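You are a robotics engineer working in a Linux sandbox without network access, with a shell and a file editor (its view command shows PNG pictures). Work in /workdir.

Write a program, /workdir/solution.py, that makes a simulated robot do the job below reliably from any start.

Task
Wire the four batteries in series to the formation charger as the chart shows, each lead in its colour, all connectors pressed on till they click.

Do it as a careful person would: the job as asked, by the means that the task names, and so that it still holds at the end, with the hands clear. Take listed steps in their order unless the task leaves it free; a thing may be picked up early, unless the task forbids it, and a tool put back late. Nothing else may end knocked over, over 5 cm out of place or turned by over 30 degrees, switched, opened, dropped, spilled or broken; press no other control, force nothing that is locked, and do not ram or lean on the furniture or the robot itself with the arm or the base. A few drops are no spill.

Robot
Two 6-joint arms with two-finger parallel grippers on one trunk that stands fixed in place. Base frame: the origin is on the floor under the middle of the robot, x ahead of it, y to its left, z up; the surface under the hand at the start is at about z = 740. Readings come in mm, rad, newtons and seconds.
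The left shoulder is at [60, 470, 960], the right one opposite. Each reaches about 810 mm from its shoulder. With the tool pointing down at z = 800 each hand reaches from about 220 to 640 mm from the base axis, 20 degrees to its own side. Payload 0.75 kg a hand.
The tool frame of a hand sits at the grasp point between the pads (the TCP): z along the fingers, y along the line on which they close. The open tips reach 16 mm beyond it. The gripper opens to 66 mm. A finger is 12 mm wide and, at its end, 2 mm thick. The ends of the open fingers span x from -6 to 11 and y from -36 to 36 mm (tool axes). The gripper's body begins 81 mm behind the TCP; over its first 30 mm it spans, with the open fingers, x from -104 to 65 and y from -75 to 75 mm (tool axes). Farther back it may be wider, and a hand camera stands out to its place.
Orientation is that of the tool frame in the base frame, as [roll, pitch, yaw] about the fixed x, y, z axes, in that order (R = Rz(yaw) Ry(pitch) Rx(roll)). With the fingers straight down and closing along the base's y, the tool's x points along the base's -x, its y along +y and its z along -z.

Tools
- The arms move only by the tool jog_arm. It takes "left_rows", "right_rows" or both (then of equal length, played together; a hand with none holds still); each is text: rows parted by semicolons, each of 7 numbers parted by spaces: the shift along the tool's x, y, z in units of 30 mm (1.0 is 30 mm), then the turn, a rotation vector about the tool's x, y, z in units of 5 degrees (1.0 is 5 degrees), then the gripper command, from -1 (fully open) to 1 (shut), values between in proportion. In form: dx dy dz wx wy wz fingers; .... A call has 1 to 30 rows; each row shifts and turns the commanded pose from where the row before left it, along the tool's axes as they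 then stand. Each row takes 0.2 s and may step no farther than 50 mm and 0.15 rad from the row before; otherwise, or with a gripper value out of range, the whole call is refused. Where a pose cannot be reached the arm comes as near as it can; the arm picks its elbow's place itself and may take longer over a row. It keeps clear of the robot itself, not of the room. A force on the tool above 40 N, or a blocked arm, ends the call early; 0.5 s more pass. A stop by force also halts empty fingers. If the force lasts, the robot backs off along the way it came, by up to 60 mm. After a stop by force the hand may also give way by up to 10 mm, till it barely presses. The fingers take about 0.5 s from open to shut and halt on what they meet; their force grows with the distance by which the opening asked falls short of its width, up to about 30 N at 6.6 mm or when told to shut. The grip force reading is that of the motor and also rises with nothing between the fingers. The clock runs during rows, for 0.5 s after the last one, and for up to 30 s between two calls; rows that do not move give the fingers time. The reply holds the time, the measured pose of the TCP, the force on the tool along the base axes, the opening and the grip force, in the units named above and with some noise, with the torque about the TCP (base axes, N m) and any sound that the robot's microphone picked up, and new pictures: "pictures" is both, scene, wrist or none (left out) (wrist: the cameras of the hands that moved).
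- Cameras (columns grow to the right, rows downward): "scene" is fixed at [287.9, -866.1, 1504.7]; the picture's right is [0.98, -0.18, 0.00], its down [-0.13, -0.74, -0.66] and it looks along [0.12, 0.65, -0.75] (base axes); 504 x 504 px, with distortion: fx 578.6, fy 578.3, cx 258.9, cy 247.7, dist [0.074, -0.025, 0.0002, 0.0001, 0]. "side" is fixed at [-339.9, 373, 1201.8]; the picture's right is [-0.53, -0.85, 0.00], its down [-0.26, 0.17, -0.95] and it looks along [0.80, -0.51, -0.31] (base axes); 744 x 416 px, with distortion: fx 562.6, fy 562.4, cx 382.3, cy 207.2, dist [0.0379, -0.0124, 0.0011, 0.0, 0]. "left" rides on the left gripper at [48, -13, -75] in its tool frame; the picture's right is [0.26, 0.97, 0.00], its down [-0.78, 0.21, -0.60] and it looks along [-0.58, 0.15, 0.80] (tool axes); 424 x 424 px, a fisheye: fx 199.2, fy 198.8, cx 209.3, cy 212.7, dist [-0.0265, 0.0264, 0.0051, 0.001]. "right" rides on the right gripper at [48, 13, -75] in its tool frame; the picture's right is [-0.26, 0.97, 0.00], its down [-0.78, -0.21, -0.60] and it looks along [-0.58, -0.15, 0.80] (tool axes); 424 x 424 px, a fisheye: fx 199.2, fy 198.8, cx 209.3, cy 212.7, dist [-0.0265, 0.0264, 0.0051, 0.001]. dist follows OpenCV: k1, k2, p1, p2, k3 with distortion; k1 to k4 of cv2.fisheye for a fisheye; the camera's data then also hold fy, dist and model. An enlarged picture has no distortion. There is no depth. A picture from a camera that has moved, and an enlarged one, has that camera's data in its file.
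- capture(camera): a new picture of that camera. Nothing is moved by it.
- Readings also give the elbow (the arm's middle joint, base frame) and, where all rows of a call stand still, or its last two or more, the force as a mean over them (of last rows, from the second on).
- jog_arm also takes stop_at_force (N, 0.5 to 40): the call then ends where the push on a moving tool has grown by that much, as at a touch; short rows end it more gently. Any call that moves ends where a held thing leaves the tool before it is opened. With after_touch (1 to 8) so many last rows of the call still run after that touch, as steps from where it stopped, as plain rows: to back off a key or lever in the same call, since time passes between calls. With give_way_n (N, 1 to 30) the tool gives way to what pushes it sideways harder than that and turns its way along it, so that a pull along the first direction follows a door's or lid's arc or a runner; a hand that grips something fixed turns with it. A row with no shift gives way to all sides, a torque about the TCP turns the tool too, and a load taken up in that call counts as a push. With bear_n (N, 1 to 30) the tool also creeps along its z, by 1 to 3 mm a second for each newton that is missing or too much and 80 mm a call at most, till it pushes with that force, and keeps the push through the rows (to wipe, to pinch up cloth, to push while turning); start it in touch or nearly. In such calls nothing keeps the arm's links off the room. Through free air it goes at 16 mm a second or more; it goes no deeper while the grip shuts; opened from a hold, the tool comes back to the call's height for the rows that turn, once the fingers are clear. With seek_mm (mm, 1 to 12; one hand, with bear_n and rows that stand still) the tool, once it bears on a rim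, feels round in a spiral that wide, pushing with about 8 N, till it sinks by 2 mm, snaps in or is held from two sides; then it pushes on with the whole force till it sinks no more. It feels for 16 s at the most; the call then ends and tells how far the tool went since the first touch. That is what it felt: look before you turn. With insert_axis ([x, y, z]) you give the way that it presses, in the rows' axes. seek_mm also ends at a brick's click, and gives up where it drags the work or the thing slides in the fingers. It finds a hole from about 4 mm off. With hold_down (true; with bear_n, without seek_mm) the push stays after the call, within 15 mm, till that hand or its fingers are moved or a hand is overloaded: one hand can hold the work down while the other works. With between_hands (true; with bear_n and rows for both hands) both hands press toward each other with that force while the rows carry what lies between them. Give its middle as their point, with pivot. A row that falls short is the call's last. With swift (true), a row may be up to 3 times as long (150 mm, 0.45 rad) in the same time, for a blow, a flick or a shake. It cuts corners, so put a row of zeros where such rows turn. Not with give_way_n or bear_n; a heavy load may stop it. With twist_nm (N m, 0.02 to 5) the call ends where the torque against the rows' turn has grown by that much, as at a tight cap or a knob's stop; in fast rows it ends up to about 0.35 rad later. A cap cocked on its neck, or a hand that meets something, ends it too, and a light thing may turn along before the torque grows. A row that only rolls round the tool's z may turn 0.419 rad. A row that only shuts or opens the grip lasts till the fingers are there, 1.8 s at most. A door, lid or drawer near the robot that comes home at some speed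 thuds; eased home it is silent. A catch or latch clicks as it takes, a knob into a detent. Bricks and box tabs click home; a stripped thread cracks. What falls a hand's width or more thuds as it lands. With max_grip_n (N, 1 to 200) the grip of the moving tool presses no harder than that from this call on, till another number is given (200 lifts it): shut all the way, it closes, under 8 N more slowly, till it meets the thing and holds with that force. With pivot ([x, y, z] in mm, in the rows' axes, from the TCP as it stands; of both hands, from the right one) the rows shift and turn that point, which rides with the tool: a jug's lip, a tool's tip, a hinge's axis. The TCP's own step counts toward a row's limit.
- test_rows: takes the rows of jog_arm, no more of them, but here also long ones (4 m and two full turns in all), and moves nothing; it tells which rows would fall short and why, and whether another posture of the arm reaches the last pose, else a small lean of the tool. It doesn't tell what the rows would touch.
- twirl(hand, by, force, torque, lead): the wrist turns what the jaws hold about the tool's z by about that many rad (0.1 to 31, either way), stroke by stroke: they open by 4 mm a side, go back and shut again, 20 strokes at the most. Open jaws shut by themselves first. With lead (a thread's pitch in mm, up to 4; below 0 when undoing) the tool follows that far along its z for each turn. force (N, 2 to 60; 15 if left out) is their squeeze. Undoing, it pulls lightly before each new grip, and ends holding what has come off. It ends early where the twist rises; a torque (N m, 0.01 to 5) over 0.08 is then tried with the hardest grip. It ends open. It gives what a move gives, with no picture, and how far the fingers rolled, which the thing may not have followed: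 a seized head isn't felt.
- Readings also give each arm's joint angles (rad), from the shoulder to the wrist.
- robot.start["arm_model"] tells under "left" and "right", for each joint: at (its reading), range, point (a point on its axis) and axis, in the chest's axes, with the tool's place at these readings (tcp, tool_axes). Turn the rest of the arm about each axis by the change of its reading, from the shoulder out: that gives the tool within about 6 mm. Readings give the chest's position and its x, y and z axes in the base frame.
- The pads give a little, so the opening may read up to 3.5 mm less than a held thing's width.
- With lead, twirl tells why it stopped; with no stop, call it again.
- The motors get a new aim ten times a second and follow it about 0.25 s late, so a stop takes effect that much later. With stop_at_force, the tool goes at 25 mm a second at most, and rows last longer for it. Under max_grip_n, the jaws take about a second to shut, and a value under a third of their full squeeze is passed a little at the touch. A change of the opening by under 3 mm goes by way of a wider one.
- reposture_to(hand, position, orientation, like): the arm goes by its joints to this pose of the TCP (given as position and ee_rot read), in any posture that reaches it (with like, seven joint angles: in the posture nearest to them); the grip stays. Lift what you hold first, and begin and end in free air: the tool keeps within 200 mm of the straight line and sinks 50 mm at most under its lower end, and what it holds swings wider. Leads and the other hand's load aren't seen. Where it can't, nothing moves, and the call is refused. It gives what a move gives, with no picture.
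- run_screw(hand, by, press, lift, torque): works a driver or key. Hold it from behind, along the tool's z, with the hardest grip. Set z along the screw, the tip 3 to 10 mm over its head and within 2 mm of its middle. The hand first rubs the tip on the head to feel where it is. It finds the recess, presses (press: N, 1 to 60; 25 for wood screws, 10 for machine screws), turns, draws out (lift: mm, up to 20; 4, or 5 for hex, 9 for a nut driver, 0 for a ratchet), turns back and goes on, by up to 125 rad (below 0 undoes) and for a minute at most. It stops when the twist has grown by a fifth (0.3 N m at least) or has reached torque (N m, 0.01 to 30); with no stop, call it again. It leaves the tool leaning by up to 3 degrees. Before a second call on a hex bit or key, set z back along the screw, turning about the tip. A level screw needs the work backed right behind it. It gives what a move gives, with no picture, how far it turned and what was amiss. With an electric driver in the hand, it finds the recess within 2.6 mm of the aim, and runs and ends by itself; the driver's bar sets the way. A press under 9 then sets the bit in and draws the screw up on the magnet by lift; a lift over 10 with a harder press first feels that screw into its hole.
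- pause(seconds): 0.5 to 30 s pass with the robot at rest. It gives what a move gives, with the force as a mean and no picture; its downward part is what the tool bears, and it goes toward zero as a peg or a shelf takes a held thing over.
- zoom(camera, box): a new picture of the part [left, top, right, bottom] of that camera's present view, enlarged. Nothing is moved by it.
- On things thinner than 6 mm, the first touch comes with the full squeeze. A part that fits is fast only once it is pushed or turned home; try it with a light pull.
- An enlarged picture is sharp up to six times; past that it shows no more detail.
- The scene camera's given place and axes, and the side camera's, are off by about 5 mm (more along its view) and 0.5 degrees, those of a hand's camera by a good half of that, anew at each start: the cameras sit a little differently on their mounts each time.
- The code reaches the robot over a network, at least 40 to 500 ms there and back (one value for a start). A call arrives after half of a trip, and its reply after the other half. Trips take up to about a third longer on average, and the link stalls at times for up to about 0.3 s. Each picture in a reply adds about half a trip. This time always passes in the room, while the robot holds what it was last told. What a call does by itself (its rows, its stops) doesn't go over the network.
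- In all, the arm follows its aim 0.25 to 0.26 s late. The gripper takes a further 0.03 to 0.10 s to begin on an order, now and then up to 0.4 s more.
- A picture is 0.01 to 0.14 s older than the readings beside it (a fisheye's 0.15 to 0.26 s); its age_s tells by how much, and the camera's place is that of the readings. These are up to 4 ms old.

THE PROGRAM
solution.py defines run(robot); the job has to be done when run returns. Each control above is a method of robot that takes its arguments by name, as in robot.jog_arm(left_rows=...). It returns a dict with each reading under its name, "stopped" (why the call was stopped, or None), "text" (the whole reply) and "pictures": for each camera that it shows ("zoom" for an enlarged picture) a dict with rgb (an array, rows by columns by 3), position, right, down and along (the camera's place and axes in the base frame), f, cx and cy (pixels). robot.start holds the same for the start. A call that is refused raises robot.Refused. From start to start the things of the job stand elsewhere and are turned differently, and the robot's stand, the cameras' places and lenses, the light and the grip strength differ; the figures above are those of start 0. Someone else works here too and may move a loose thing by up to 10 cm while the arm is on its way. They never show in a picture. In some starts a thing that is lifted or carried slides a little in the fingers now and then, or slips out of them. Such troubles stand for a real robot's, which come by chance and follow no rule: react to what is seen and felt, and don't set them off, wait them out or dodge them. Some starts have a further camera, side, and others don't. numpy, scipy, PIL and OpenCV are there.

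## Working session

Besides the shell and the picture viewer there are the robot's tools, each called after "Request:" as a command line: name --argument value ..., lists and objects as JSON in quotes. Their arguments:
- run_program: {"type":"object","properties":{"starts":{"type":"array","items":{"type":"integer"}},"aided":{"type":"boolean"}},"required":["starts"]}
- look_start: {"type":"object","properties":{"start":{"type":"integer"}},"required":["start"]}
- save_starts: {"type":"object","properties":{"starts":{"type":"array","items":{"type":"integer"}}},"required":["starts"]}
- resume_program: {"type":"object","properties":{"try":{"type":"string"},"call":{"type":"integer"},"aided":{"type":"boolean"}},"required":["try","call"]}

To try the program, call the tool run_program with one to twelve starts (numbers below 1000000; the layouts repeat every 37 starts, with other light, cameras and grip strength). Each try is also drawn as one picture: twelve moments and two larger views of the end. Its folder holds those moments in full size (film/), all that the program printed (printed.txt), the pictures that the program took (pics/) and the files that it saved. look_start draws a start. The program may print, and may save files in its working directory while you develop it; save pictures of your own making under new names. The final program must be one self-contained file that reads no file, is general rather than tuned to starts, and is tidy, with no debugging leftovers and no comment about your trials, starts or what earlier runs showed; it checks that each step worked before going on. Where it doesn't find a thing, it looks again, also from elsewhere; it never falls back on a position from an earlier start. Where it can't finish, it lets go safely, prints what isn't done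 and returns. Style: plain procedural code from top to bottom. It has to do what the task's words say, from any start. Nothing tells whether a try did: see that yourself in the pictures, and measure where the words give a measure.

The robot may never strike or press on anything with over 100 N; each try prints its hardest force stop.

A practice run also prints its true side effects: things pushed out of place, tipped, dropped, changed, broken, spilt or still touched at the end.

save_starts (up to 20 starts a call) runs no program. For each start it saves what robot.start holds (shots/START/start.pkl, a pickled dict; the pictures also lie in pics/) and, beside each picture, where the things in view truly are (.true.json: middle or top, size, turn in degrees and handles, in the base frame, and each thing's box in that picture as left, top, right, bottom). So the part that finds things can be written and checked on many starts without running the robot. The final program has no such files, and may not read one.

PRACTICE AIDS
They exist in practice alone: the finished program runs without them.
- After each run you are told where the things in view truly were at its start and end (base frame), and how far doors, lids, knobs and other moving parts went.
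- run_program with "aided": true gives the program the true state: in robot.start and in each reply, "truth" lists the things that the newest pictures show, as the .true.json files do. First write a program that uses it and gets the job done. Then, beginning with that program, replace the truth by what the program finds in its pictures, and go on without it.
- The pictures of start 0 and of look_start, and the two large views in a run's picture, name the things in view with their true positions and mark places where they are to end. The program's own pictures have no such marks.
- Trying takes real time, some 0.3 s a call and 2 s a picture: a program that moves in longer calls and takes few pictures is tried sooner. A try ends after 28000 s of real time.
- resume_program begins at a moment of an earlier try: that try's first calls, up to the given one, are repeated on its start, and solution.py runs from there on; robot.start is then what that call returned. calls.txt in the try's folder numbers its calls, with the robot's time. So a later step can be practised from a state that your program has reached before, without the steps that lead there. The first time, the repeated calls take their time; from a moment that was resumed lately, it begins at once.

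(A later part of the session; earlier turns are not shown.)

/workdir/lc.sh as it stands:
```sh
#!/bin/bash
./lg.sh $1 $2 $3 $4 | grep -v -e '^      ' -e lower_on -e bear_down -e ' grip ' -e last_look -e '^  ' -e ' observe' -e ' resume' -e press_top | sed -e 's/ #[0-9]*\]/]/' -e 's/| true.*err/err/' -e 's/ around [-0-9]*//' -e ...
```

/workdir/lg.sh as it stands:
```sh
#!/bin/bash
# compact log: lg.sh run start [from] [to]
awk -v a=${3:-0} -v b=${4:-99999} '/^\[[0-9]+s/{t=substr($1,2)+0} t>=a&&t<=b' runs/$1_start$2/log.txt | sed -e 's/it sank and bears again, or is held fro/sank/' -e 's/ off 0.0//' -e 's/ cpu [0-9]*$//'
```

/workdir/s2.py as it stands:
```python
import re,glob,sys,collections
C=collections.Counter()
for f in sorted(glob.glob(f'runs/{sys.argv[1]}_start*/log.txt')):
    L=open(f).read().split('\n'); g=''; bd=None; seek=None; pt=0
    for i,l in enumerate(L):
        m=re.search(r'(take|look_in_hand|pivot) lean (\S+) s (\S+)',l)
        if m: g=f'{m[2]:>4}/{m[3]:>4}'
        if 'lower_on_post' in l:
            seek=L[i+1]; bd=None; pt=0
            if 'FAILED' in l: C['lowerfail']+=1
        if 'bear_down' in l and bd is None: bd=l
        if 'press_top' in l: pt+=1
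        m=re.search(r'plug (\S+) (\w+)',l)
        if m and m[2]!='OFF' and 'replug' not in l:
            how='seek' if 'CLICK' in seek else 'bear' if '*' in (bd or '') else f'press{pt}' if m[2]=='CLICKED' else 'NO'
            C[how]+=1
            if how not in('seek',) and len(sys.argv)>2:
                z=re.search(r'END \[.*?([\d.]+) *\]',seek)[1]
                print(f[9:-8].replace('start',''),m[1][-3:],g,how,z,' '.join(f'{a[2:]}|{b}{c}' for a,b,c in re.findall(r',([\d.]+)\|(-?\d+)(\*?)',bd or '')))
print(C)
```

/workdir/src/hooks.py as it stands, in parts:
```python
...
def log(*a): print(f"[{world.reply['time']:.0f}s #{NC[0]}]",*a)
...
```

```bash
cd /workdir && ./lc.sh 031 200 0 2600 150
```

```text
[11s] sight_fixture right 19 
[149s] find_chart [212.  70.   0.] 235.0 fixture [ 421.6 -200.7] res 0.26 n 35 
[194s] best_option 0.21+1.47 left [-139.  372.] charger- lean 12 s 11.0  anchor [127. 385.] 
[218s] examine True (-139.6,371.8,756.8) tilt 0 top@134 boot@35/0 flaw 0.05 views 3 err [0.4 0.8 0.8] tilt 0 yaw 34.0 
[218s] best_option 0.24+1.47 left [-140.  372.] charger- lean 12 s 11.0  anchor [127. 385.] 
[241s] take lean 12 s 10.5 off 0.5 q [0.8  0.47 2.05 0.36 0.63 1.38] 
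[251s] lay True from [ 64. 419.] to [127. 385.] root at [125. 385. 976.] 
[278s] plug charger- CLICKED 
[292s] best_option 4.15+0.00 left [ 79. 382.] D- lean 57 s 30.2  anchor [ 62. 220.] 
[313s] examine True (78.3,382.4,752.5) tilt 95 top@86 boot@-6/-22 flaw 0.12 views 3 err [0.3 0.4 1.5] tilt 90 yaw -5.0 
[313s] best_option 4.46+0.00 left [ 78. 382.] D- lean 57 s 30.2  anchor [ 62. 220.] 
[336s] take lean 57 s 30.1 off 0.4 q [ 0.3   0.86  1.39  0.82  1.03 -1.79] 
[366s] plug D- OFF 
[369s] look_in_hand lean 54 s 30.9 off 1.1 mouth moved [-0.3  0.   1. ] now (133.1,192.7,887.9) tilt 18 top@1 boot@-84/-1 err [-0.9 -1.3 -0.1] tilt 18
[404s] plug D- CLICKED 
[423s] best_option 0.14+1.02 left [-51. 368.] charger+ lean 0 s 11.0  anchor [-23. 405.]
[446s] examine True (-51.1,367.6,756.7) tilt 1 top@-137 boot@86/1 flaw 0.07 views 3 err [-0.1 -0.4  0.7] tilt 0 yaw 87.0 
[446s] best_option 0.18+1.02 left [-51. 368.] charger+ lean -12 s 11.0  anchor [-23. 405.]
[470s] take lean -11 s 10.9 off 0.1 q [ 0.71  0.55  1.86  0.23  0.61 -0.98] 
[479s] lay True from [ 53. 361.] to [-23. 405.] root at [-24. 411. 976.] 
[509s] plug charger+ OFF 
[513s] look_in_hand lean -14 s 9.3 off 0.8 mouth moved [ 0.7 -0.  -1.8] now (-131.4,249.6,835.1) tilt 26 top@-122 boot@48/26 err [0.6 1.6 1.1] tilt 31
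[539s] plug charger+ OFF 
[542s] look_in_hand lean -20 s 8.6 off 1.2 mouth moved [ 1.2  0.  -1.2] now (-179.5,285.8,832.9) tilt 25 top@-44 boot@123/25 err [-0.5  1.8  1.9] tilt
[570s] plug charger+ OFF 
[574s] look_in_hand lean -23 s 8.8 off 1.3 mouth moved [ 0.6  0.  -0.1] now (-149.7,237.9,832.9) tilt 25 top@-122 boot@51/25 err [0.3 1.9 1.9] tilt 36
[574s] resting_poses (117.0,415.0,759.0) tilt 3 top@-30 boot@140/3 
[593s] set_down done 
[609s] best_option 0.09+1.10 left [114. 420.] charger+ lean 0 s 11.0  anchor [-103.  395.]
[632s] examine True (114.6,419.6,760.0) tilt 19 top@74 boot@164/0 flaw 0.11 views 3 err [0.6 0.6 1. ] tilt 19 yaw 160.0 
[632s] best_option 0.74+1.10 left [115. 420.] charger+ lean 0 s 30.2  anchor [-103.  395.] 
[661s] take FAILED 
[676s] best_option 2.55+1.12 left [-17. 371.] charger+ lean 160 s 8.0  anchor [-103.  395.]
[698s] examine True (-16.5,370.7,757.2) tilt 179 top@-180 boot@100/0 flaw 0.06 views 3 err [0.5 0.7 1.2] tilt 180 yaw 101.0 
[698s] best_option 2.57+1.12 left [-16. 371.] charger+ lean 160 s 8.0  anchor [-103.  395.]
[731s] take lean 161 s 8.8 off 0.3 q [ 0.63  0.53  1.88  0.43  0.5  -0.99] 
[733s] pivot_plans 102 1.2 lean 37 s 8.8 off 0.3 at (-33.0,435.0,751.0) tilt 90 top@30 boot@-60/83 
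[752s] look_in_hand lean 101 s 9.2 off 0.1 mouth moved [-3.5  0.  -8.5] now (-22.4,429.3,785.6) tilt 131 top@29 boot@28/49 err [ 1.6  0.3 -0.4] tilt 1
[752s] pivot_plans 215 0.9 lean 37 s 9.2 off 0.1 at (-33.0,435.0,751.0) tilt 90 top@30 boot@-60/85
[771s] look_in_hand lean 114 s 10.3 off 0.6 mouth moved [ -3.7   0.  -12.1] now (-52.8,413.5,786.4) tilt 145 top@44 boot@45/35 err [ 0.2  0.5 -0.6] ti
[771s] pivot_plans 161 0.9 lean 44 s 10.3 off 0.6 at (-33.0,435.0,751.0) tilt 90 top@30 boot@-60/89
[791s] look_in_hand lean 58 s 11.6 off 2.6 mouth moved [-2.8 -0.  -2. ] now (-20.4,371.4,791.0) tilt 74 top@30 boot@-110/69 err [-0.4 -0.6 -1. ] tilt 
[791s] pivot lean 58 s 11.6 off 2.6 cost 0.6
[807s] lay True from [117. 422.] to [-103.  395.] root at [-103.  397.  969.] 
[834s] plug charger+ CLICKED 
[871s] best_option NONE of 1 
[921s] best_option 0.45+7.75 left [-62. 220.] charger+ lean 35 s 11.0  anchor [ 47. 385.]
[963s] take lean 37 s 9.1 off 1.4 q [0.76 0.64 1.48 0.78 0.94 1.47] 
[967s] !! jog_arm None pop
[968s] pull_off pops 1 F [ 0.9 -1.  -3.3] 
[972s] look_in_hand lean 62 s 7.5 off 14.9 mouth moved [ -7.1   0.  -16.1] now (-116.1,249.1,887.7) tilt 21 top@-121 boot@87/19 err [2.9 7.1 5.7] tilt
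[980s] lay True from [-103.  395.] to [ 47. 385.] root at [ 48. 383. 972.] 
[1012s] plug charger+ OFF 
[1014s] look_in_hand lean 30 s 3.8 off 1.7 mouth moved [10.2 -0.  12.1] now (-112.6,289.4,877.0) tilt 9 top@33 boot@45/-9 err [1.4 0.4 4. ] tilt 7 yaw
[1044s] plug charger+ CLICKED 
[1044s] replug done charger+
[1056s] best_option 3.11+0.00 left [-42. 330.] A+ lean -51 s 30.2  anchor [-62. 220.] 
[1074s] examine True (-43.3,330.2,758.5) tilt 125 top@168 boot@-23/-54 flaw 0.20 views 3 err [0.7 0.2 1.5] tilt 124 yaw -76.0 
[1074s] best_option 6.23+0.00 left [-43. 330.] A+ lean -125 s 5.5  anchor [-62. 220.] 
[1100s] take FAILED 
[1114s] best_option NONE of 1 
[1135s] best_option 0.15+2.01 left [-62. 220.] charger+ lean 0 s 11.0  anchor [-63. 405.]
[1164s] take lean 0 s 11.1 q [ 0.99  0.78  1.05 -0.    1.32 -1.64] 
[1171s] !! jog_arm None pop
[1172s] pull_off pops 2 F [  5.   -6.6 -10.7] 
[1177s] look_in_hand lean -2 s 11.3 off 0.2 mouth moved [ 0.6 -0.   0.2] now (-133.5,220.0,878.4) tilt 3 top@-85 boot@80/3 err [-0.5  0.  -0.6] tilt 3
[1186s] lay True from [-42. 330.] to [-63. 405.] root at [-63. 407. 975.] 
[1215s] plug charger+ CLICKED 
[1215s] replug done charger+
[1231s] best_option 5.99+0.00 left [-82. 327.] A+ lean -140 s 5.5  anchor [-62. 220.] 
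[1259s] examine True (-83.0,326.8,759.4) tilt 130 top@-179 boot@-75/-16 flaw 0.21 views 3 err [0.  0.8 1.4] tilt 130 yaw -35.0 
[1259s] best_option 9.63+0.00 left [-83. 327.] A+ lean 140 s 11.0  anchor [-62. 220.] 
[1284s] take lean 139 s 10.7 off 0.8 q [ 0.48  0.84  1.64  1.06  1.23 -1.33] 
[1286s] pivot_plans 0  
[1286s] pivot UNCHANGED cost inf 
[1286s] resting_poses (-123.0,365.0,761.3) tilt 129 top@45 boot@-112/-49 
[1303s] set_down done 
[1317s] best_option 4.11+0.00 left [-125.  354.] A+ lean -100 s 5.5  anchor [-62. 220.] 
[1337s] examine True (-124.5,354.0,759.3) tilt 141 top@79 boot@-68/-34 flaw 0.11 views 3 err [0.5 0.  0.3] tilt 140 yaw -60.0 
[1337s] best_option 6.13+0.00 left [-124.  354.] A+ lean 90 s 8.0  anchor [-62. 220.] 
[1361s] take lean 89 s 8.5 off 0.2 q [ 0.51  0.88  1.59  0.89  1.46 -2.09] 
[1363s] pivot_plans 66 4.0 lean 37 s 8.5 off 0.2 at (-63.0,365.0,751.0) tilt 90 top@15 boot@-75/-9 
[1381s] look_in_hand lean 47 s 9.4 off 0.8 mouth moved [-2.5 -0.  -1.1] now (-26.3,356.2,788.2) tilt 78 top@-2 boot@-87/-20 err [-0.3  0.2  0.2] tilt 
[1381s] pivot lean 47 s 9.4 off 0.8 cost 1.2 
[1420s] plug A+ OFF 
[1423s] look_in_hand lean 50 s 9.6 off 0.8 mouth moved [-0.4 -0.  -0.3] now (-145.6,131.5,828.6) tilt 24 top@-44 boot@-118/-7 err [-0.6  0.5 -1.4] til
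[1423s] pivot_plans 0  
[1423s] pivot UNCHANGED cost inf 
[1423s] resting_poses (-133.0,355.0,753.0) tilt 90 top@45 boot@-45/-19 
[1423s] !! jog_arm stopped in row 18 (left hand): the force on the tool passed its limit at 40 N 
[1431s] carry FAILED w 20.8 
[1431s] bring_down FAILED [  9.1 -29.1  62.1] 
[1434s] !! jog_arm stopped in row 11 (left hand): the force on the tool passed its limit at 40 N 
[1437s] bring_down FAILED [ -5.4 -38.3  50.3] 
[1437s] !! jog_arm stopped in row 9 (left hand): the force on the tool passed its limit at 42 N 
[1440s] carry FAILED w 20.8 
[1440s] bring_down FAILED [-40.  -20.9  64.2] 
[1442s] !! jog_arm stopped in row 10 (left hand): the force on the tool passed its limit at 40 N 
[1444s] bring_down FAILED [ -6.2 -32.4  37.9] 
[1456s] set_down done 
[1470s] best_option 1.18+0.00 left [-12. 366.] A+ lean 24 s 30.2  anchor [-62. 220.] 
[1488s] examine True (-13.1,365.9,752.2) tilt 87 top@53 boot@-38/30 flaw 0.14 views 3 err [0.9 0.9 1.2] tilt 90 yaw -34.0 
[1488s] best_option 3.17+0.00 left [-13. 366.] A+ lean 35 s 30.2  anchor [-62. 220.] 
[1510s] take lean 34 s 29.8 off 0.9 q [ 0.34  0.94  1.39  0.88  1.36 -2.23] 
[1512s] !! jog_arm stopped in row 17 (left hand): the held thing left the tool; the commanded pose is now the measured one None
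[1516s] carry FAILED w 0.0 
[1516s] plug A+ OFF 
[1522s] set_down done 
[1535s] best_option 6.55+0.00 left [-122.  307.] A+ lean 70 s 11.0  anchor [-62. 220.] 
[1555s] examine True (-122.1,307.1,757.8) tilt 126 top@151 boot@119/50 flaw 0.13 views 3 err [0.9 1.1 0.8] tilt 125 yaw 122.0 
[1555s] best_option 3.70+0.00 left [-122.  307.] A+ lean 112 s 8.0  anchor [-62. 220.] 
[1576s] take lean 112 s 8.1 off 0.8 q [0.92 0.48 1.97 0.24 0.41 0.12] 
[1578s] pivot_plans 68 1.7 lean 37 s 8.1 off 0.8 at (-63.0,365.0,751.0) tilt 90 top@75 boot@-15/82 
[1600s] look_in_hand lean 77 s 10.4 off 11.4 mouth moved [ -7.2   0.  -14.7] now (-131.4,356.6,795.2) tilt 107 top@74 boot@64/73 err [0.6 0.6 6.2] til
[1600s] pivot_plans 0  
[1600s] pivot lean 77 s 10.4 off 11.4 cost inf
[1600s] resting_poses (-133.0,355.0,757.3) tilt 107 top@45 boot@38/73 
[1618s] set_down done 
[1618s] !! jog_arm stopped in row 6 (left hand): the held thing left the tool; the commanded pose is now the measured one thud
[1623s] travel FAILED 
[1647s] best_option 0.16+0.98 right [  56. -229.] C- lean 0 s 11.0  anchor [  17. -235.]
[1680s] examine True (55.0,-228.6,755.8) tilt 1 top@71 boot@-68/1 flaw 0.10 views 3 err [ 1.   0.4 -0.2] tilt 0 yaw -68.0 
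[1680s] best_option 0.44+0.98 right [  55. -229.] C- lean 0 s 14.0  anchor [  17. -235.] 
[1699s] take lean -0 s 13.0 off 0.8 q [ 0.11  0.56  1.82 -0.01  0.77 -2.23] 
[1710s] lay True from [-151. -273.] to [  17. -235.] root at [  16. -233.  975.] 
[1735s] plug C- CLICKED 
[1749s] best_option 1.93+0.00 right [   1. -210.] D+ lean 51 s 30.2  anchor [ 62. -36.] 
[1776s] examine True (1.3,-210.7,749.9) tilt 92 top@-157 boot@113/-16 flaw 0.11 views 3 err [ 0.3  0.3 -1.1] tilt 90 yaw 114.0 
[1776s] best_option 3.04+0.00 right [   1. -211.] D+ lean 51 s 30.2  anchor [ 62. -36.] 
[1794s] take lean 51 s 28.8 off 0.1 q [-0.07  0.44  2.54  2.42  0.59 -2.83] 
[1829s] plug D+ CLICKED 
[1853s] best_option 0.14+0.86 right [ 112. -277.] B+ lean 0 s 11.0  anchor [ -23. -235.]
[1877s] examine True (112.6,-277.2,755.5) tilt 1 top@107 boot@-157/0 flaw 0.07 views 3 err [ 0.6  0.8 -0.5] tilt 0 yaw -155.0 
[1877s] best_option 0.17+0.86 right [ 113. -277.] B+ lean 0 s 11.0  anchor [ -23. -235.]
[1899s] take lean 1 s 10.6 off 1.5 q [-0.01  0.71  1.53 -0.01  0.91 -0.55] 
[1910s] lay True from [ 227. -300.] to [ -23. -235.] root at [ -26. -237.  972.] 
[1940s] plug B+ CLICKED 
[1957s] best_option 1.58+0.00 right [ -28. -243.] A- lean -51 s 30.2  anchor [-62. -36.] 
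[1977s] examine True (-27.3,-243.5,750.1) tilt 91 top@9 boot@99/-17 flaw 0.10 views 3 err [ 1.7  0.5 -0.9] tilt 90 yaw 99.0 
[1977s] best_option 2.50+0.00 right [ -27. -243.] A- lean -57 s 5.5  anchor [-62. -36.] 
[2002s] take lean -56 s 5.7 off 0.1 q [ 0.06  0.73  1.67  0.02  1.35 -0.13] 
[2040s] plug A- CLICKED 
[2064s] best_option 0.15+0.57 right [ 105. -385.] C+ lean 0 s 11.0  anchor [  37. -335.]
[2083s] examine True (105.7,-384.7,754.8) tilt 1 top@-84 boot@44/0 flaw 0.06 views 3 err [ 1.7  0.3 -1.2] tilt 0 yaw 44.0 
[2083s] best_option 0.15+0.57 right [ 106. -385.] C+ lean 0 s 11.0  anchor [  37. -335.]
[2111s] take lean -0 s 10.5 off 0.3 q [-0.24  0.72  1.52  0.01  0.89 -1.14] 
[2125s] lay True from [ 109. -185.] to [  37. -335.] root at [  37. -341.  978.] 
[2156s] plug C+ CLICKED 
[2173s] best_option 2.18+0.00 right [  28. -326.] B- lean -80 s 30.2  anchor [  62. -124.] 
[2187s] examine True (27.7,-326.8,749.6) tilt 90 top@166 boot@76/0 flaw 0.12 views 3 err [ 0.7  0.2 -1.4] tilt 90 yaw 77.0 
[2187s] best_option 3.30+0.00 right [  28. -327.] B- lean -80 s 30.2  anchor [  62. -124.] 
[2213s] take lean -80 s 29.7 off 0.2 q [-0.05  0.43  2.14 -0.37  0.45 -2.64] 
[2251s] plug B- CLICKED 
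[2276s] check_posts ['charger-', 'D-', 'charger+', 'C-', 'D+', 'B+', 'A-', 'C+', 'B-'] 
[2302s] best_option 0.13+1.49 left [-62. 220.] charger+ lean 0 s 11.0  anchor [-23. 405.]
[2329s] take lean -0 s 10.4 off 0.7 q [0.98 0.77 1.08 0.   1.3  2.67] 
[2334s] !! jog_arm None pop
[2335s] pull_off pops 3 F [  7.8 -10.9 -10.1] 
[2339s] look_in_hand lean 0 s 7.1 off 0.2 mouth moved [-0.7  0.  -3.3] now (-96.3,291.8,882.6) tilt 2 top@-115 boot@82/2 err [-0.3 -0.2  0.6] tilt 2 y
[2349s] lay True from [-132.  353.] to [-23. 405.] root at [-24. 406. 972.] 
[2373s] plug charger+ CLICKED 
[2373s] replug done charger+
[2386s] best_option 0.49+0.00 left [-57. 349.] A+ lean 35 s 11.0  anchor [-62. 220.] 
[2406s] examine True (-57.8,349.2,751.8) tilt 92 top@67 boot@-19/64 flaw 0.11 views 3 err [0.2 1.2 0.8] tilt 90 yaw 155.0 
[2406s] best_option 1.46+0.00 left [-58. 349.] A+ lean 44 s 30.2  anchor [-62. 220.] 
[2427s] take lean 44 s 30.6 off 0.2 q [ 0.42  0.69  1.89  1.19  0.92 -2.51] 
[2464s] plug A+ CLICKED 
Traceback (most recent call last):
TimeoutError

[2504s] END 10 clicked;
```

```bash
cd /workdir && ./lg.sh 031 200 336 580 | cut -c1-420 | grep -v "^      \(red\|blu\|bla\)"; echo; ./lg.sh 031 200 1381 1460 | cut -c1-420; cat pic_at.py; ls runs/031_start200/ | head -20; ls runs/031_start200/film | head -20
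```

```text
[336s #147] grip 0 -> 20.5 
[336s #147] take lean 57 s 30.1 off 0.4 around -104 q [ 0.3   0.86  1.39  0.82  1.03 -1.79] 
[366s #157] lower_on_post D- FAILED q [ 1.13  1.02  0.77 -1.03  0.99 -1.68] (61.6,124.8,870.1) tilt 0 top@-171 boot@-82/-0 | true [ 64. 125. 870.] err [-2.4 -0.2  0.1] tilt 13 yaw -85.0
      (-0.8,-0.1,853.6)(0.6,-0.4,850.4)(1.4,-0.2,850.0)(0.4,0.7,845.9)(2.1,-2.1,856.7) END [  2.1  -2.1 856.7]   sank[' [-3.2, 1.9, -6.9]']
[366s #157] plug D- OFF 
[369s #159] look_in_hand lean 54 s 30.9 off 1.1 around -104 mouth moved [-0.3  0.   1. ] now (133.1,192.7,887.9) tilt 18 top@1 boot@-84/-1 | true [134. 194. 888.] err [-0.9 -1.3 -0.1] tilt 18 yaw -87.0 
[389s #165] lower_on_post D-  q [ 1.12  1.03  0.71 -0.95  1.   -1.77] (63.5,119.1,880.0) tilt 1 top@142 boot@-83/1 | true [ 64. 120. 880.] err [-0.5 -0.9 -0. ] tilt 2 yaw -86.0
      (0.1,2.1,850.7)(-1.6,2.3,843.7)(-0.0,0.9,845.1) END [  3.4  -1.3 837.8]   sank[' [1.6, -0.2, -5.3]']
[398s #172] bear_down D-  (3.0,-0.8,839.0|1)(3.1,-1.2,838.3|4)(2.4,-0.9,836.1|4)(2.0,-0.9,834.7|8)(1.6,-0.8,833.2|12)(1.2,-0.3,829.5|21*)(0.9,-0.3,829.8)
[404s #175] plug D- CLICKED 
[423s #185] observe red
[423s #185] best_option 0.14+1.02 left [-51. 368.] charger+ lean 0 s 11.0 around 172  anchor [-23. 405.]
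[446s #191] examine True (-51.1,367.6,756.7) tilt 1 top@-137 boot@86/1 flaw 0.07 views 3 | true [-51. 368. 756.] err [-0.1 -0.4  0.7] tilt 0 yaw 87.0 
[446s #191] best_option 0.18+1.02 left [-51. 368.] charger+ lean -12 s 11.0 around -173  anchor [-23. 405.]
[458s #195] last_look [ 0.3 -0.  -0.3] 
[470s #204] grip 0 -> 21.1 
[470s #204] take lean -11 s 10.9 off 0.1 around -173 q [ 0.71  0.55  1.86  0.23  0.61 -0.98] 
[479s #206] lay True from [ 53. 361.] to [-23. 405.] root at [-24. 411. 976.] 
[509s #216] lower_on_post charger+ FAILED q [ 0.95  0.61  1.26  0.1   1.09 -0.53] (-60.8,218.8,877.9) tilt 1 top@157 boot@90/-0 | true [-61. 218. 878.] err [ 0.2  0.8 -0.1] tilt 2 yaw 89.0
      (0.4,-1.7,852.6)(0.2,-0.8,849.6)(0.7,-1.2,848.8)(-0.0,-1.2,847.5)(-1.7,-0.4,845.5)(-0.3,1.2,851.3)(-0.2,1.5,858.7) END [ -0.2   1.5 858.7]  None[' [0.8, 3.2, -2.5]']
[509s #216] plug charger+ OFF 
[513s #218] look_in_hand lean -14 s 9.3 off 0.8 around -173 mouth moved [ 0.7 -0.  -1.8] now (-131.4,249.6,835.1) tilt 26 top@-122 boot@48/26 | true [-132.  248.  834.] err [0.6 1.6 1.1] tilt 31 yaw 46.0 
[539s #226] lower_on_post charger+ FAILED q [ 1.    0.58  1.35 -0.06  0.98  0.24] (-59.9,221.8,872.7) tilt 0 top@-118 boot@128/0 | true [-59. 220. 872.] err [-0.9  1.8  0.7] tilt 5 yaw 126.0
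      (0.7,-0.7,855.5)(-0.5,0.3,848.5)(-0.5,0.8,846.4)(0.7,-1.2,841.0)(0.7,-3.4,860.8) END [  0.7  -3.4 860.8]   sank[' [2.1, 1.6, -4.3]']
[539s #226] plug charger+ OFF 
[542s #228] look_in_hand lean -20 s 8.6 off 1.2 around -171 mouth moved [ 1.2  0.  -1.2] now (-179.5,285.8,832.9) tilt 25 top@-44 boot@123/25 | true [-179.  284.  831.] err [-0.5  1.8  1.9] tilt 34 yaw 120.0 
[570s #237] lower_on_post charger+ FAILED q [ 0.86  0.65  1.24  0.37  1.15 -1.34] (-62.4,218.7,876.7) tilt 1 top@33 boot@52/-1 | true [-63. 217. 876.] err [0.6 1.7 0.7] tilt 9 yaw 50.0
      (1.0,-2.0,855.6)(1.1,1.0,848.9)(-0.5,-0.7,847.1)(-18.0,-10.8,844.1)(-16.7,-10.0,851.7)(-15.1,-9.1,858.1) END [-15.1  -9.1 858.1]   sank[' [-18.5, -6.7, -15.5]']
[570s #237] plug charger+ OFF 
[574s #239] look_in_hand lean -23 s 8.8 off 1.3 around -170 mouth moved [ 0.6  0.  -0.1] now (-149.7,237.9,832.9) tilt 25 top@-122 boot@51/25 | true [-150.  236.  831.] err [0.3 1.9 1.9] tilt 36 yaw 49.0 
[574s #239] resting_poses (117.0,415.0,759.0) tilt 3 top@-30 boot@140/3 

[1381s #601] resume lead [-73.  -4. -12. -40.  -9.   5.] q [ 0.61  0.91  1.09  0.29  1.62 -2.59] 
[1381s #602] look_in_hand lean 47 s 9.4 off 0.8 around -106 mouth moved [-2.5 -0.  -1.1] now (-26.3,356.2,788.2) tilt 78 top@-2 boot@-87/-20 | true [-26. 356. 788.] err [-0.3  0.2  0.2] tilt 79 yaw -89.0 
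[1381s #602] pivot lean 47 s 9.4 off 0.8 around -106 cost 1.2 
[1420s #615] lower_on_post A+ FAILED q [ 1.15  0.61  1.53 -0.89  0.32 -2.04] (-60.9,124.5,872.0) tilt 0 top@-112 boot@-120/-0 | true [-60. 124. 873.] err [-0.9  0.5 -1. ] tilt 2 yaw -119.0
      (-0.3,-0.4,854.7)(-1.1,-0.1,851.2)(-0.9,1.8,848.4)(-1.1,0.9,849.3)(-1.4,-0.5,846.4)(-13.1,1.6,842.3)(-13.5,2.4,847.8)(-14.4,3.3,851.8)(-14.2,3.1,862.3) END [-14.2   3.1 862.3]  None[' [-12.1, 1.4, -3.7]']
[1420s #615] plug A+ OFF 
[1423s #617] look_in_hand lean 50 s 9.6 off 0.8 around -109 mouth moved [-0.4 -0.  -0.3] now (-145.6,131.5,828.6) tilt 24 top@-44 boot@-118/-7 | true [-145.  131.  830.] err [-0.6  0.5 -1.4] tilt 24 yaw -119.0 
[1423s #617] pivot_plans 0  
[1423s #617] pivot UNCHANGED cost inf 
[1423s #617] resting_poses (-133.0,355.0,753.0) tilt 90 top@45 boot@-45/-19 
[1423s #618] !! jog_arm stopped in row 18 (left hand): the force on the tool passed its limit at 40 N (the readings are from after the stop); the commanded pose is now the measured one None
[1431s #618] carry FAILED w 20.8 
[1431s #618] bring_down FAILED [  9.1 -29.1  62.1] 
[1434s #620] resume lead [-72.  53.  10. -65.  -3.  58.] q [ 0.62  0.61  1.7   0.75  1.21 -2.54] 
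[1434s #621] !! jog_arm stopped in row 11 (left hand): the force on the tool passed its limit at 40 N (the readings are from after the stop); the commanded pose is now the measured one None
[1437s #621] bring_down FAILED [ -5.4 -38.3  50.3] 
[1437s #622] !! jog_arm stopped in row 9 (left hand): the force on the tool passed its limit at 42 N (the readings are from after the stop); the commanded pose is now the measured one None
[1440s #622] carry FAILED w 20.8 
[1440s #622] bring_down FAILED [-40.  -20.9  64.2] 
[1442s #624] !! jog_arm stopped in row 10 (left hand): the force on the tool passed its limit at 40 N (the readings are from after the stop); the commanded pose is now the measured one None
[1444s #624] bring_down FAILED [ -6.2 -32.4  37.9] 
[1456s #630] set_down done 
import sys,glob
def pic(run,s,t):
    calls=[l.split() for l in open(f'runs/{run}_start{s}/calls.txt')]
    Z=[float(c[1]) for c in calls if len(c)>3 and c[3]=='zoom']; F=sorted(glob.glob(f'runs/{run}_start{s}/pics/*_zoom.png'),key=lambda f:int(f.split('/')[-1].split('_')[0]))
    k=min(range(len(Z)),key=lambda k:abs(Z[k]-t)); return F[k-len(Z)]
if __name__=='__main__':
    from mont import mont
    L=[a.split(':') for a in sys.argv[2:]]
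    mont([pic(sys.argv[1],int(a[0]),float(a[1])) for a in L],'view/a.png',4,330,[':'.join(a) for a in L])
0070_find_blue.pkl
0070_find_red.pkl
0080_find_blue.pkl
0080_find_red.pkl
0086_exam.pkl
0090_last.pkl
0128_find_blue.pkl
0128_find_red.pkl
0134_exam.pkl
0138_last.pkl
0159_hand.pkl
0185_find_red.pkl
0191_exam.pkl
0195_last.pkl
0218_hand.pkl
0228_hand.pkl
0239_hand.pkl
0255_find_red.pkl
0261_exam.pkl
0265_last.pkl
00_0s.png
01_57s.png
02_121s.png
03_227s.png
04_364s.png
05_573s.png
06_882s.png
07_1095s.png
08_1349s.png
09_1671s.png
10_2076s.png
11_2504s.png
```

```bash
cd /workdir && cat > s8.py <<'E'
import re,glob,sys
n=0
for f in sorted(sum([glob.glob(f'runs/{r}_start*/log.txt') for r in sys.argv[1:]],[])):
    L=open(f).read().split('\n')
    for i,l in enumerate(L):
        if 'lower_on_post' in l:
            n+=1
            if 'FAILED' in l:
                m=re.search(r'err (\[.*?\]) tilt (\d+)',l); t=L[i+1].strip(); P=re.findall(r'\([-\d.,]+',t)
                print(f[5:-8],l.split()[0],l.split()[3],m and m[1],m and m[2],'|',len(P),''.join(P[-4:]),t[t.index('END'):].split(']',1)[1][:60])
print(n)
E
python3 s8.py 031; python3 s2.py 031 | tail -15
```

```text
031_start189 [974s C- [-0.6 -1.   0.7] 1 | 5 (-2.0,1.1,847.9(0.1,-0.6,844.6(7.3,5.7,851.4(7.1,4.9,857.5    it sank and bears again, or is held fro[' [3.8, 5.5, -6.0
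031_start196 [1264s B+ [0.7 2.2 4.1] 32 | 13 (-1.6,-0.6,842.9(5.1,7.1,844.9(4.2,6.7,850.8(4.8,7.3,857.9    it sank and bears again, or is held fro[' [-0.4, 4.4, -9.
031_start196 [1662s B+ [-5.4 -2.8  4.5] 16 | 4 (1.4,1.6,856.1(0.2,0.2,849.6(-0.7,-0.3,844.6(3.8,3.0,857.1    it sank and bears again, or is held fro[' [0.7, 0.2, -3.7
031_start196 [1941s B- [  6.8  -2.7 -18.2] 92 | 12 (3.9,6.6,835.4(4.5,6.7,843.2(4.0,6.5,849.8(4.0,6.3,856.8   None[' [1.0, 11.5, -3.8]']
031_start196 [1973s B- [4.4 1.1 2. ] 147 | 6 (-1.1,0.1,847.5(7.6,4.2,847.9(6.8,3.9,854.8(7.6,4.2,862.1   None[' [2.2, 13.4, -4.7]']
031_start196 [2001s B- [1.5 0.4 2.4] 173 | 5 (0.0,-0.3,849.3(0.4,-0.2,845.6(-0.2,-16.2,851.3(-1.3,-16.2,857.3   None[' [-1.2, -16.4, -4.3]']
031_start198 [256s charger- [-1.8  9.  -0.4] 1 | 7 (1.0,-0.0,845.5(-1.0,-3.7,849.4(-1.6,-3.3,852.3(-1.2,-3.8,860.6   None[' [3.6, -0.2, -0.4]']
031_start198 [278s charger- [-2.8  2.2  2.5] 5 | 5 (-0.5,-0.0,851.5(-1.3,0.0,844.3(3.3,-2.9,854.2(3.9,-2.6,860.0    it sank and bears again, or is held fro[' [1.5, -1.7, -3.
031_start198 [312s charger- [0.  3.  1.3] 2 | 6 (0.9,-0.4,845.4(9.0,0.1,845.0(8.6,0.3,850.9(8.6,0.3,858.6   None[' [7.3, -0.3, -1.0]']
031_start200 [366s D- [-2.4 -0.2  0.1] 13 | 5 (0.6,-0.4,850.4(1.4,-0.2,850.0(0.4,0.7,845.9(2.1,-2.1,856.7    it sank and bears again, or is held fro[' [-3.2, 1.9, -6.
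031_start200 [509s charger+ [ 0.2  0.8 -0.1] 2 | 7 (-0.0,-1.2,847.5(-1.7,-0.4,845.5(-0.3,1.2,851.3(-0.2,1.5,858.7   None[' [0.8, 3.2, -2.5]']
031_start200 [539s charger+ [-0.9  1.8  0.7] 5 | 5 (-0.5,0.3,848.5(-0.5,0.8,846.4(0.7,-1.2,841.0(0.7,-3.4,860.8    it sank and bears again, or is held fro[' [2.1, 1.6, -4.3
031_start200 [570s charger+ [0.6 1.7 0.7] 9 | 6 (-0.5,-0.7,847.1(-18.0,-10.8,844.1(-16.7,-10.0,851.7(-15.1,-9.1,858.1    it sank and bears again, or is held fro[' [-18.5, -6.7, -
031_start200 [1012s charger+ [4.4 8.8 2.4] 28 | 7 (-7.5,-1.2,833.4(-8.6,5.4,840.6(-9.1,5.8,848.6(-9.3,6.2,855.7   None[' [-4.1, 1.3, -1.8]']
031_start200 [1420s A+ [-0.9  0.5 -1. ] 2 | 9 (-13.1,1.6,842.3(-13.5,2.4,847.8(-14.4,3.3,851.8(-14.2,3.1,862.3   None[' [-12.1, 1.4, -3.7]']
031_start202 [1227s B- [ 2.1 -0.1  3.3] 9 | 6 (0.3,-1.5,846.4(-2.8,2.0,848.0(-3.7,3.5,854.0(-3.1,3.8,861.7   None[' [-2.6, 1.1, -3.2]']
031_start202 [1264s B- [0.6 0.9 1.2] 2 | 8 (0.3,-0.6,846.6(-6.5,23.5,845.3(-6.5,23.5,852.8(-6.3,23.1,859.2   None[' [-0.3, 3.0, -2.8]']
031_start204 [985s B+ [-0.3  0.4 -0.3] 40 | 6 (0.1,0.9,846.2(8.0,10.6,845.6(8.0,10.4,853.1(8.1,10.3,861.7    it sank and bears again, or is held fro[' [2.2, 3.7, -5.2
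031_start212 [418s D- [-1.2 -0.2 -0.9] 1 | 7 (3.3,-8.3,843.9(-1.0,-12.3,846.9(-1.4,-11.9,853.7(-1.7,-13.0,862.6   None[' [4.3, -2.3, 0.0]']
031_start221 [1115s A- [-1.4 -0.4 -2.3] 3 | 5 (-0.1,-0.3,851.3(-0.8,-0.4,846.8(8.1,2.6,851.9(7.9,2.2,857.7    it sank and bears again, or is held fro[' [2.6, 2.0, -5.6
154
Counter({'bear': 67, 'seek': 54, 'lowerfail': 20, 'press1': 8, 'NO': 4, 'press2': 1})
```

```bash
cd /workdir && python3 pic_at.py 031 200:500 200:513 200:530 200:542 200:561 200:1381 200:1405 200:1423; grep -n "^2[01][0-9] \|^61[0-9] " runs/031_start200/calls.txt | cut -c1-260 | sed -n '10,18p;28,32p'
```

```text
209:209 484.1 s jog_arm
210:210 485.3 s jog_arm
211:211 486.4 s jog_arm
212:212 487.6 s jog_arm
213:213 505.5 s jog_arm
214:214 506.8 s jog_arm
215:215 508.1 s jog_arm
216:216 509.4 s jog_arm
217:217 513.2 s jog_arm
617:617 1423.2 s zoom
618:618 1431.2 s jog_arm
619:619 1433.2 s jog_arm
```

View /workdir/view/a.png

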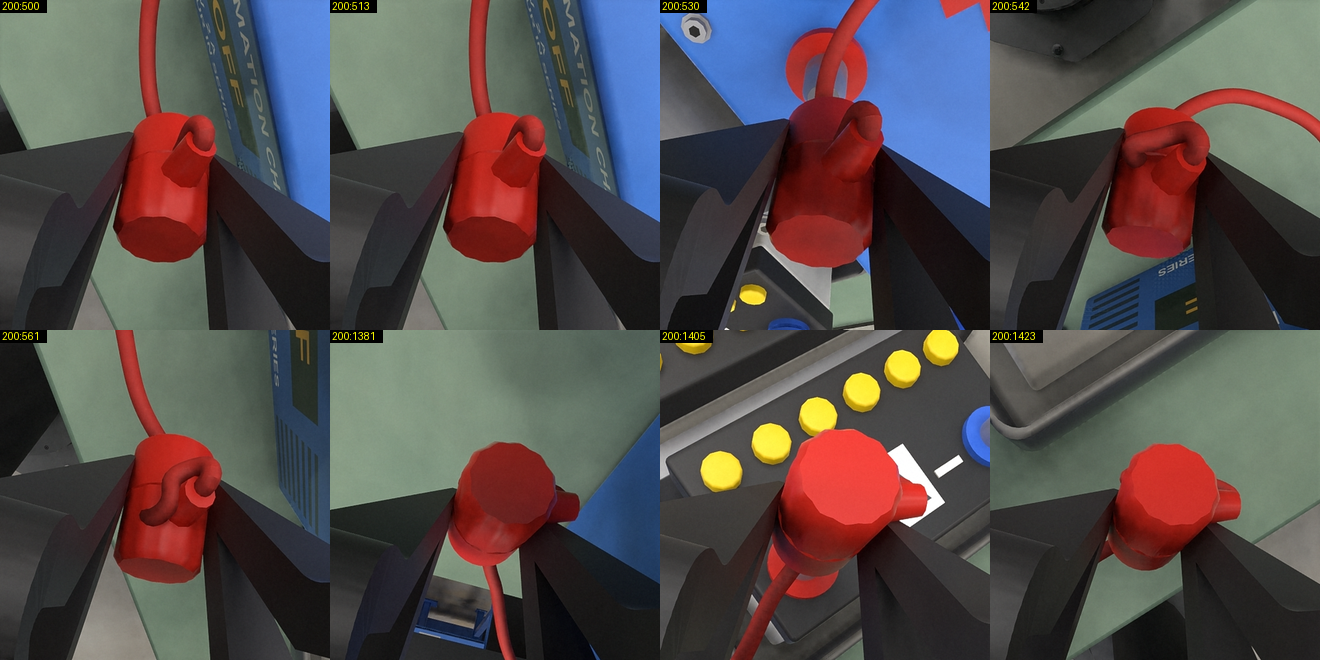

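```bash
cd /workdir && ./lc.sh 031 196 0 2600 165 | sed -n '3,200p' | grep -v "best_option [0-2]" | awk 'NR<8 || NR>22'
```

```text
[214s] examine True (64.5,416.4,755.9) tilt 0 top@-140 boot@106/0 flaw 0.05 views 3 err [ 0.5  0.4 -0.1] tilt 0 yaw 107.0 
[236s] take lean -23 s 10.0 off 0.6 q [ 0.17  0.79  1.45  0.48  0.69 -1.19] 
[238s] !! jog_arm stopped in row 7 (left hand): the held thing left the tool; the commanded pose is now the measured one None
[241s] carry FAILED w 0.0 
[241s] lay False from [-140.  371.] to [-43. 385.] root at [ -4. 423. 862.] 
[241s] plug charger- OFF 
[247s] set_down done 
[607s] examine True (-124.9,392.1,750.8) tilt 91 top@152 boot@-118/23 flaw 0.06 views 3 err [ 0.1  0.1 -0.2] tilt 90 yaw -118.0 
[627s] take lean -80 s 30.0 off 0.1 q [0.4  0.4  2.2  0.38 0.4  2.73] 
[666s] plug A+ CLICKED 
[727s] examine True (55.4,-227.7,756.8) tilt 1 top@-164 boot@4/1 flaw 0.12 views 3 err [1.4 0.3 0.8] tilt 0 yaw 3.0 
[749s] take lean -12 s 10.4 off 0.5 q [ 0.24  1.03  0.88  0.08  1.39 -2.73] 
[762s] lay True from [-149. -273.] to [ -13. -215.] root at [ -10. -214.  978.] 
[797s] plug C- CLICKED 
[840s] examine True (39.6,-177.3,751.1) tilt 92 top@-27 boot@-114/59 flaw 0.10 views 3 err [1.6 0.7 0.1] tilt 90 yaw -116.0 
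[840s] best_option 4.42+0.00 right [  40. -177.] D+ lean -70 s 30.2  anchor [ 62. -36.] 
[864s] take lean -69 s 30.2 off 1.3 q [0.18 1.09 0.84 0.46 1.39 0.48] 
[906s] plug D+ CLICKED 
[960s] examine True (64.6,-282.7,756.8) tilt 1 top@177 boot@15/1 flaw 0.11 views 3 err [1.6 0.3 0.8] tilt 0 yaw 15.0 
[986s] take lean -12 s 10.3 off 0.6 q [ 0.16  0.76  1.44  0.02  0.73 -0.11] 
[1000s] lay True from [-139. -329.] to [-123. -225.] root at [-124. -230.  975.] 
[1039s] plug B+ CLICKED 
[1089s] examine True (-100.3,-202.3,751.2) tilt 92 top@161 boot@70/-24 flaw 0.13 views 3 err [ 1.7 -0.3  0.2] tilt 90 yaw 70.0 
[1112s] take lean 45 s 30.4 off 0.6 q [ 0.83  0.57  2.26 -1.65  0.75  2.66] 
[1120s] lift FAILED 
[1139s] best_option NONE of 0 
[1212s] take lean -0 s 11.4 off 1.3 q [0.69 0.7  1.21 0.   1.24 2.52] 
[1214s] !! jog_arm None pop
[1215s] pull_off pops 1 F [ 0.1  0.4 -3.8] 
[1220s] look_in_hand lean 1 s 10.5 off 2.3 mouth moved [-1.3 -0.  -0.9] now (-122.4,-36.9,832.1) tilt 1 top@108 boot@-88/1 err [0.6 0.1 0.1] tilt 2 yaw -90.0 
[1228s] lay True from [ -98. -201.] to [ -23. -235.] root at [ -24. -237.  973.] 
[1246s] settle 2.3 1.6 [0.8 1.  4.5] [0.7 1.4 4.3] [1.1 2.4 3.9] [-0.7  2.3 -1.5] [-0.5 -1.7 -5. ] [-1.1 -1.9 -4.8] [-1.8 -2.  -4.5] F [-3.7, -2.4, 0.0]
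[1264s] plug B+ OFF 
[1268s] look_in_hand lean -0 s 9.7 off 11.6 mouth moved [-9.  -0.  -0.7] now (-124.9,-67.8,834.6) tilt 1 top@-168 boot@-83/-0 err [-0.9 -2.8 -3.4] tilt 4 yaw -79.0 
[1298s] plug B+ CLICKED 
[1298s] replug done B+
[1319s] best_option NONE of 0 
[1381s] take lean -0 s 10.8 off 0.2 q [ 0.7   0.7   1.2   0.    1.24 -1.14] 
[1382s] !! jog_arm None pop
[1384s] pull_off pops 2 F [ 3.8  3.3 -1.9] 
[1389s] look_in_hand lean -5 s 9.9 off 0.4 mouth moved [ 1.4 -0.  -1. ] now (-128.3,-67.6,830.3) tilt 5 top@94 boot@-51/4 err [ 0.7 -1.6  0.3] tilt 6 yaw -49.0 
[1402s] lay True from [ -23. -235.] to [-143. -135.] root at [-147. -136.  972.] 
[1467s] plug A- UNCLICKED 
[1467s] replug done B+
[1523s] settle 4.6 1.0 [ 3.2 -1.3  5.6] [ 4.5 -2.9  4.4] [ 5.4 -3.3  3.1] [ 5.1 -4.2  3.2] [ 5.8 -4.1  2.6] [ 5.7 -4.4  2.3] [ 7.1 -5.4  2.5] [ 2.9 -1.4  6.4] F [0.2
[1537s] take FAILED 
[1566s] check_posts ['charger-', 'D-', 'charger+', 'A+', 'C-', 'D+', 'A-'] 
[1566s] replug done A-
[1630s] take lean -0 s 12.7 off 0.8 q [ 0.79  0.93  0.75 -0.    1.45  0.14] 
[1636s] look_in_hand lean -13 s 1.0 off 1.1 mouth moved [  0.5  -0.  -12. ] now (-124.5,37.5,839.3) tilt 42 top@4 boot@-115/24 err [-0.5 -3.5  5.3] tilt 55 yaw -99.0
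[1645s] lay True from [-143. -135.] to [-143. -195.] root at [-144. -196.  971.] 
[1662s] plug B+ OFF 
[1665s] look_in_hand lean -36 s 4.4 off 0.3 mouth moved [1.  0.  3.1] now (-128.3,-28.6,873.8) tilt 51 top@46 boot@-71/29 err [ 0.7 -0.6  0.8] tilt 55 yaw -65.0 
[1696s] plug B+ CLICKED 
[1696s] replug done A-
[1745s] examine True (-139.9,-169.0,751.1) tilt 91 top@109 boot@-162/49 flaw 0.11 views 3 err [ 1.1 -1.   0.1] tilt 90 yaw -162.0 
[1770s] take lean 44 s 30.4 off 0.8 q [ 0.94  0.79  1.68 -0.71  1.29  2.66] 
[1809s] plug A- CLICKED 
[1856s] examine True (-15.2,-236.7,751.0) tilt 90 top@-92 boot@178/-21 flaw 0.09 views 3 err [1.8 0.3 0. ] tilt 90 yaw 178.0 
[1889s] take lean 44 s 29.9 q [-0.07  0.8   1.64  0.97  1.07 -2.25] 
[1901s] lay True from [   3. -188.] to [ -63. -315.] root at [ -58. -319.  979.] 
[1941s] plug B- OFF 
[1944s] look_in_hand lean -10 s 5.9 off 3.5 mouth moved [ 25.3   0.  -16.2] now (-66.0,-183.7,852.3) tilt 55 top@151 boot@-110/12 err [1.  0.3 4.3] tilt 92 yaw -123.
[1973s] plug B- OFF 
[1976s] look_in_hand lean -26 s 6.2 off 3.4 mouth moved [ 1.3 -0.  -1.1] now (-84.8,-149.9,880.0) tilt 45 top@158 boot@-75/31 err [0.2 1.1 1. ] tilt 132 yaw -128.0 
[2001s] plug B- OFF 
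[2005s] look_in_hand lean -29 s 7.0 off 3.8 mouth moved [ 1.  -0.   0.1] now (-130.8,-168.3,790.6) tilt 26 top@129 boot@-130/6 err [ 1.2 -0.3  1.6] tilt 151 yaw 163.
[2005s] resting_poses (97.0,-355.0,760.0) tilt 9 top@75 boot@-180/2
[2026s] set_down done
[2064s] examine True (-90.1,-303.1,756.9) tilt 180 top@41 boot@104/0 flaw 0.06 views 3 err [ 1.9 -0.1  0.9] tilt 180 yaw 103.0 
[2090s] take lean 125 s 8.5 off 0.2 q [ 0.65  0.66  2.03 -1.17  1.08  2.65] 
[2092s] pivot_plans 196 0.8 lean 44 s 8.5 off 0.2 at (-43.0,-315.0,751.0) tilt 90 top@75 boot@-15/75
[2110s] look_in_hand lean 78 s 7.7 off 1.4 mouth moved [-1.7 -0.  -5.8] now (-34.0,-301.4,786.6) tilt 101 top@75 boot@26/74 err [2.  0.6 0.6] tilt 106 yaw 34.0 
[2110s] pivot_plans 84 0.8 lean 44 s 7.7 off 1.4 at (-33.0,-315.0,751.0) tilt 90 top@75 boot@-15/76
[2130s] look_in_hand lean 44 s 4.5 off 4.9 mouth moved [-0.3 -0.  -4.7] now (-30.5,-304.6,793.4) tilt 68 top@59 boot@-79/62 err [1.5 1.4 2.4] tilt 68 yaw -88.0 
[2130s] pivot lean 44 s 4.5 off 4.9 cost 0.6
[2141s] lay True from [  93. -356.] to [   7. -305.] root at [   5. -305.  976.] 
[2166s] plug C+ CLICKED 
[2207s] examine True (42.6,-185.9,750.9) tilt 89 top@-102 boot@168/22 flaw 0.19 views 3 err [ 1.6  0.1 -0.1] tilt 90 yaw 169.0 
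[2232s] take lean 44 s 29.7 off 0.8 q [ 0.06  0.83  1.55  1.12  0.86 -2.12] 
[2274s] plug B- CLICKED 
[2312s] check_posts ['charger-', 'D-', 'charger+', 'A+', 'C-', 'D+', 'B+', 'A-', 'C+', 'B-'] 
[2318s] END 10 clicked;
```

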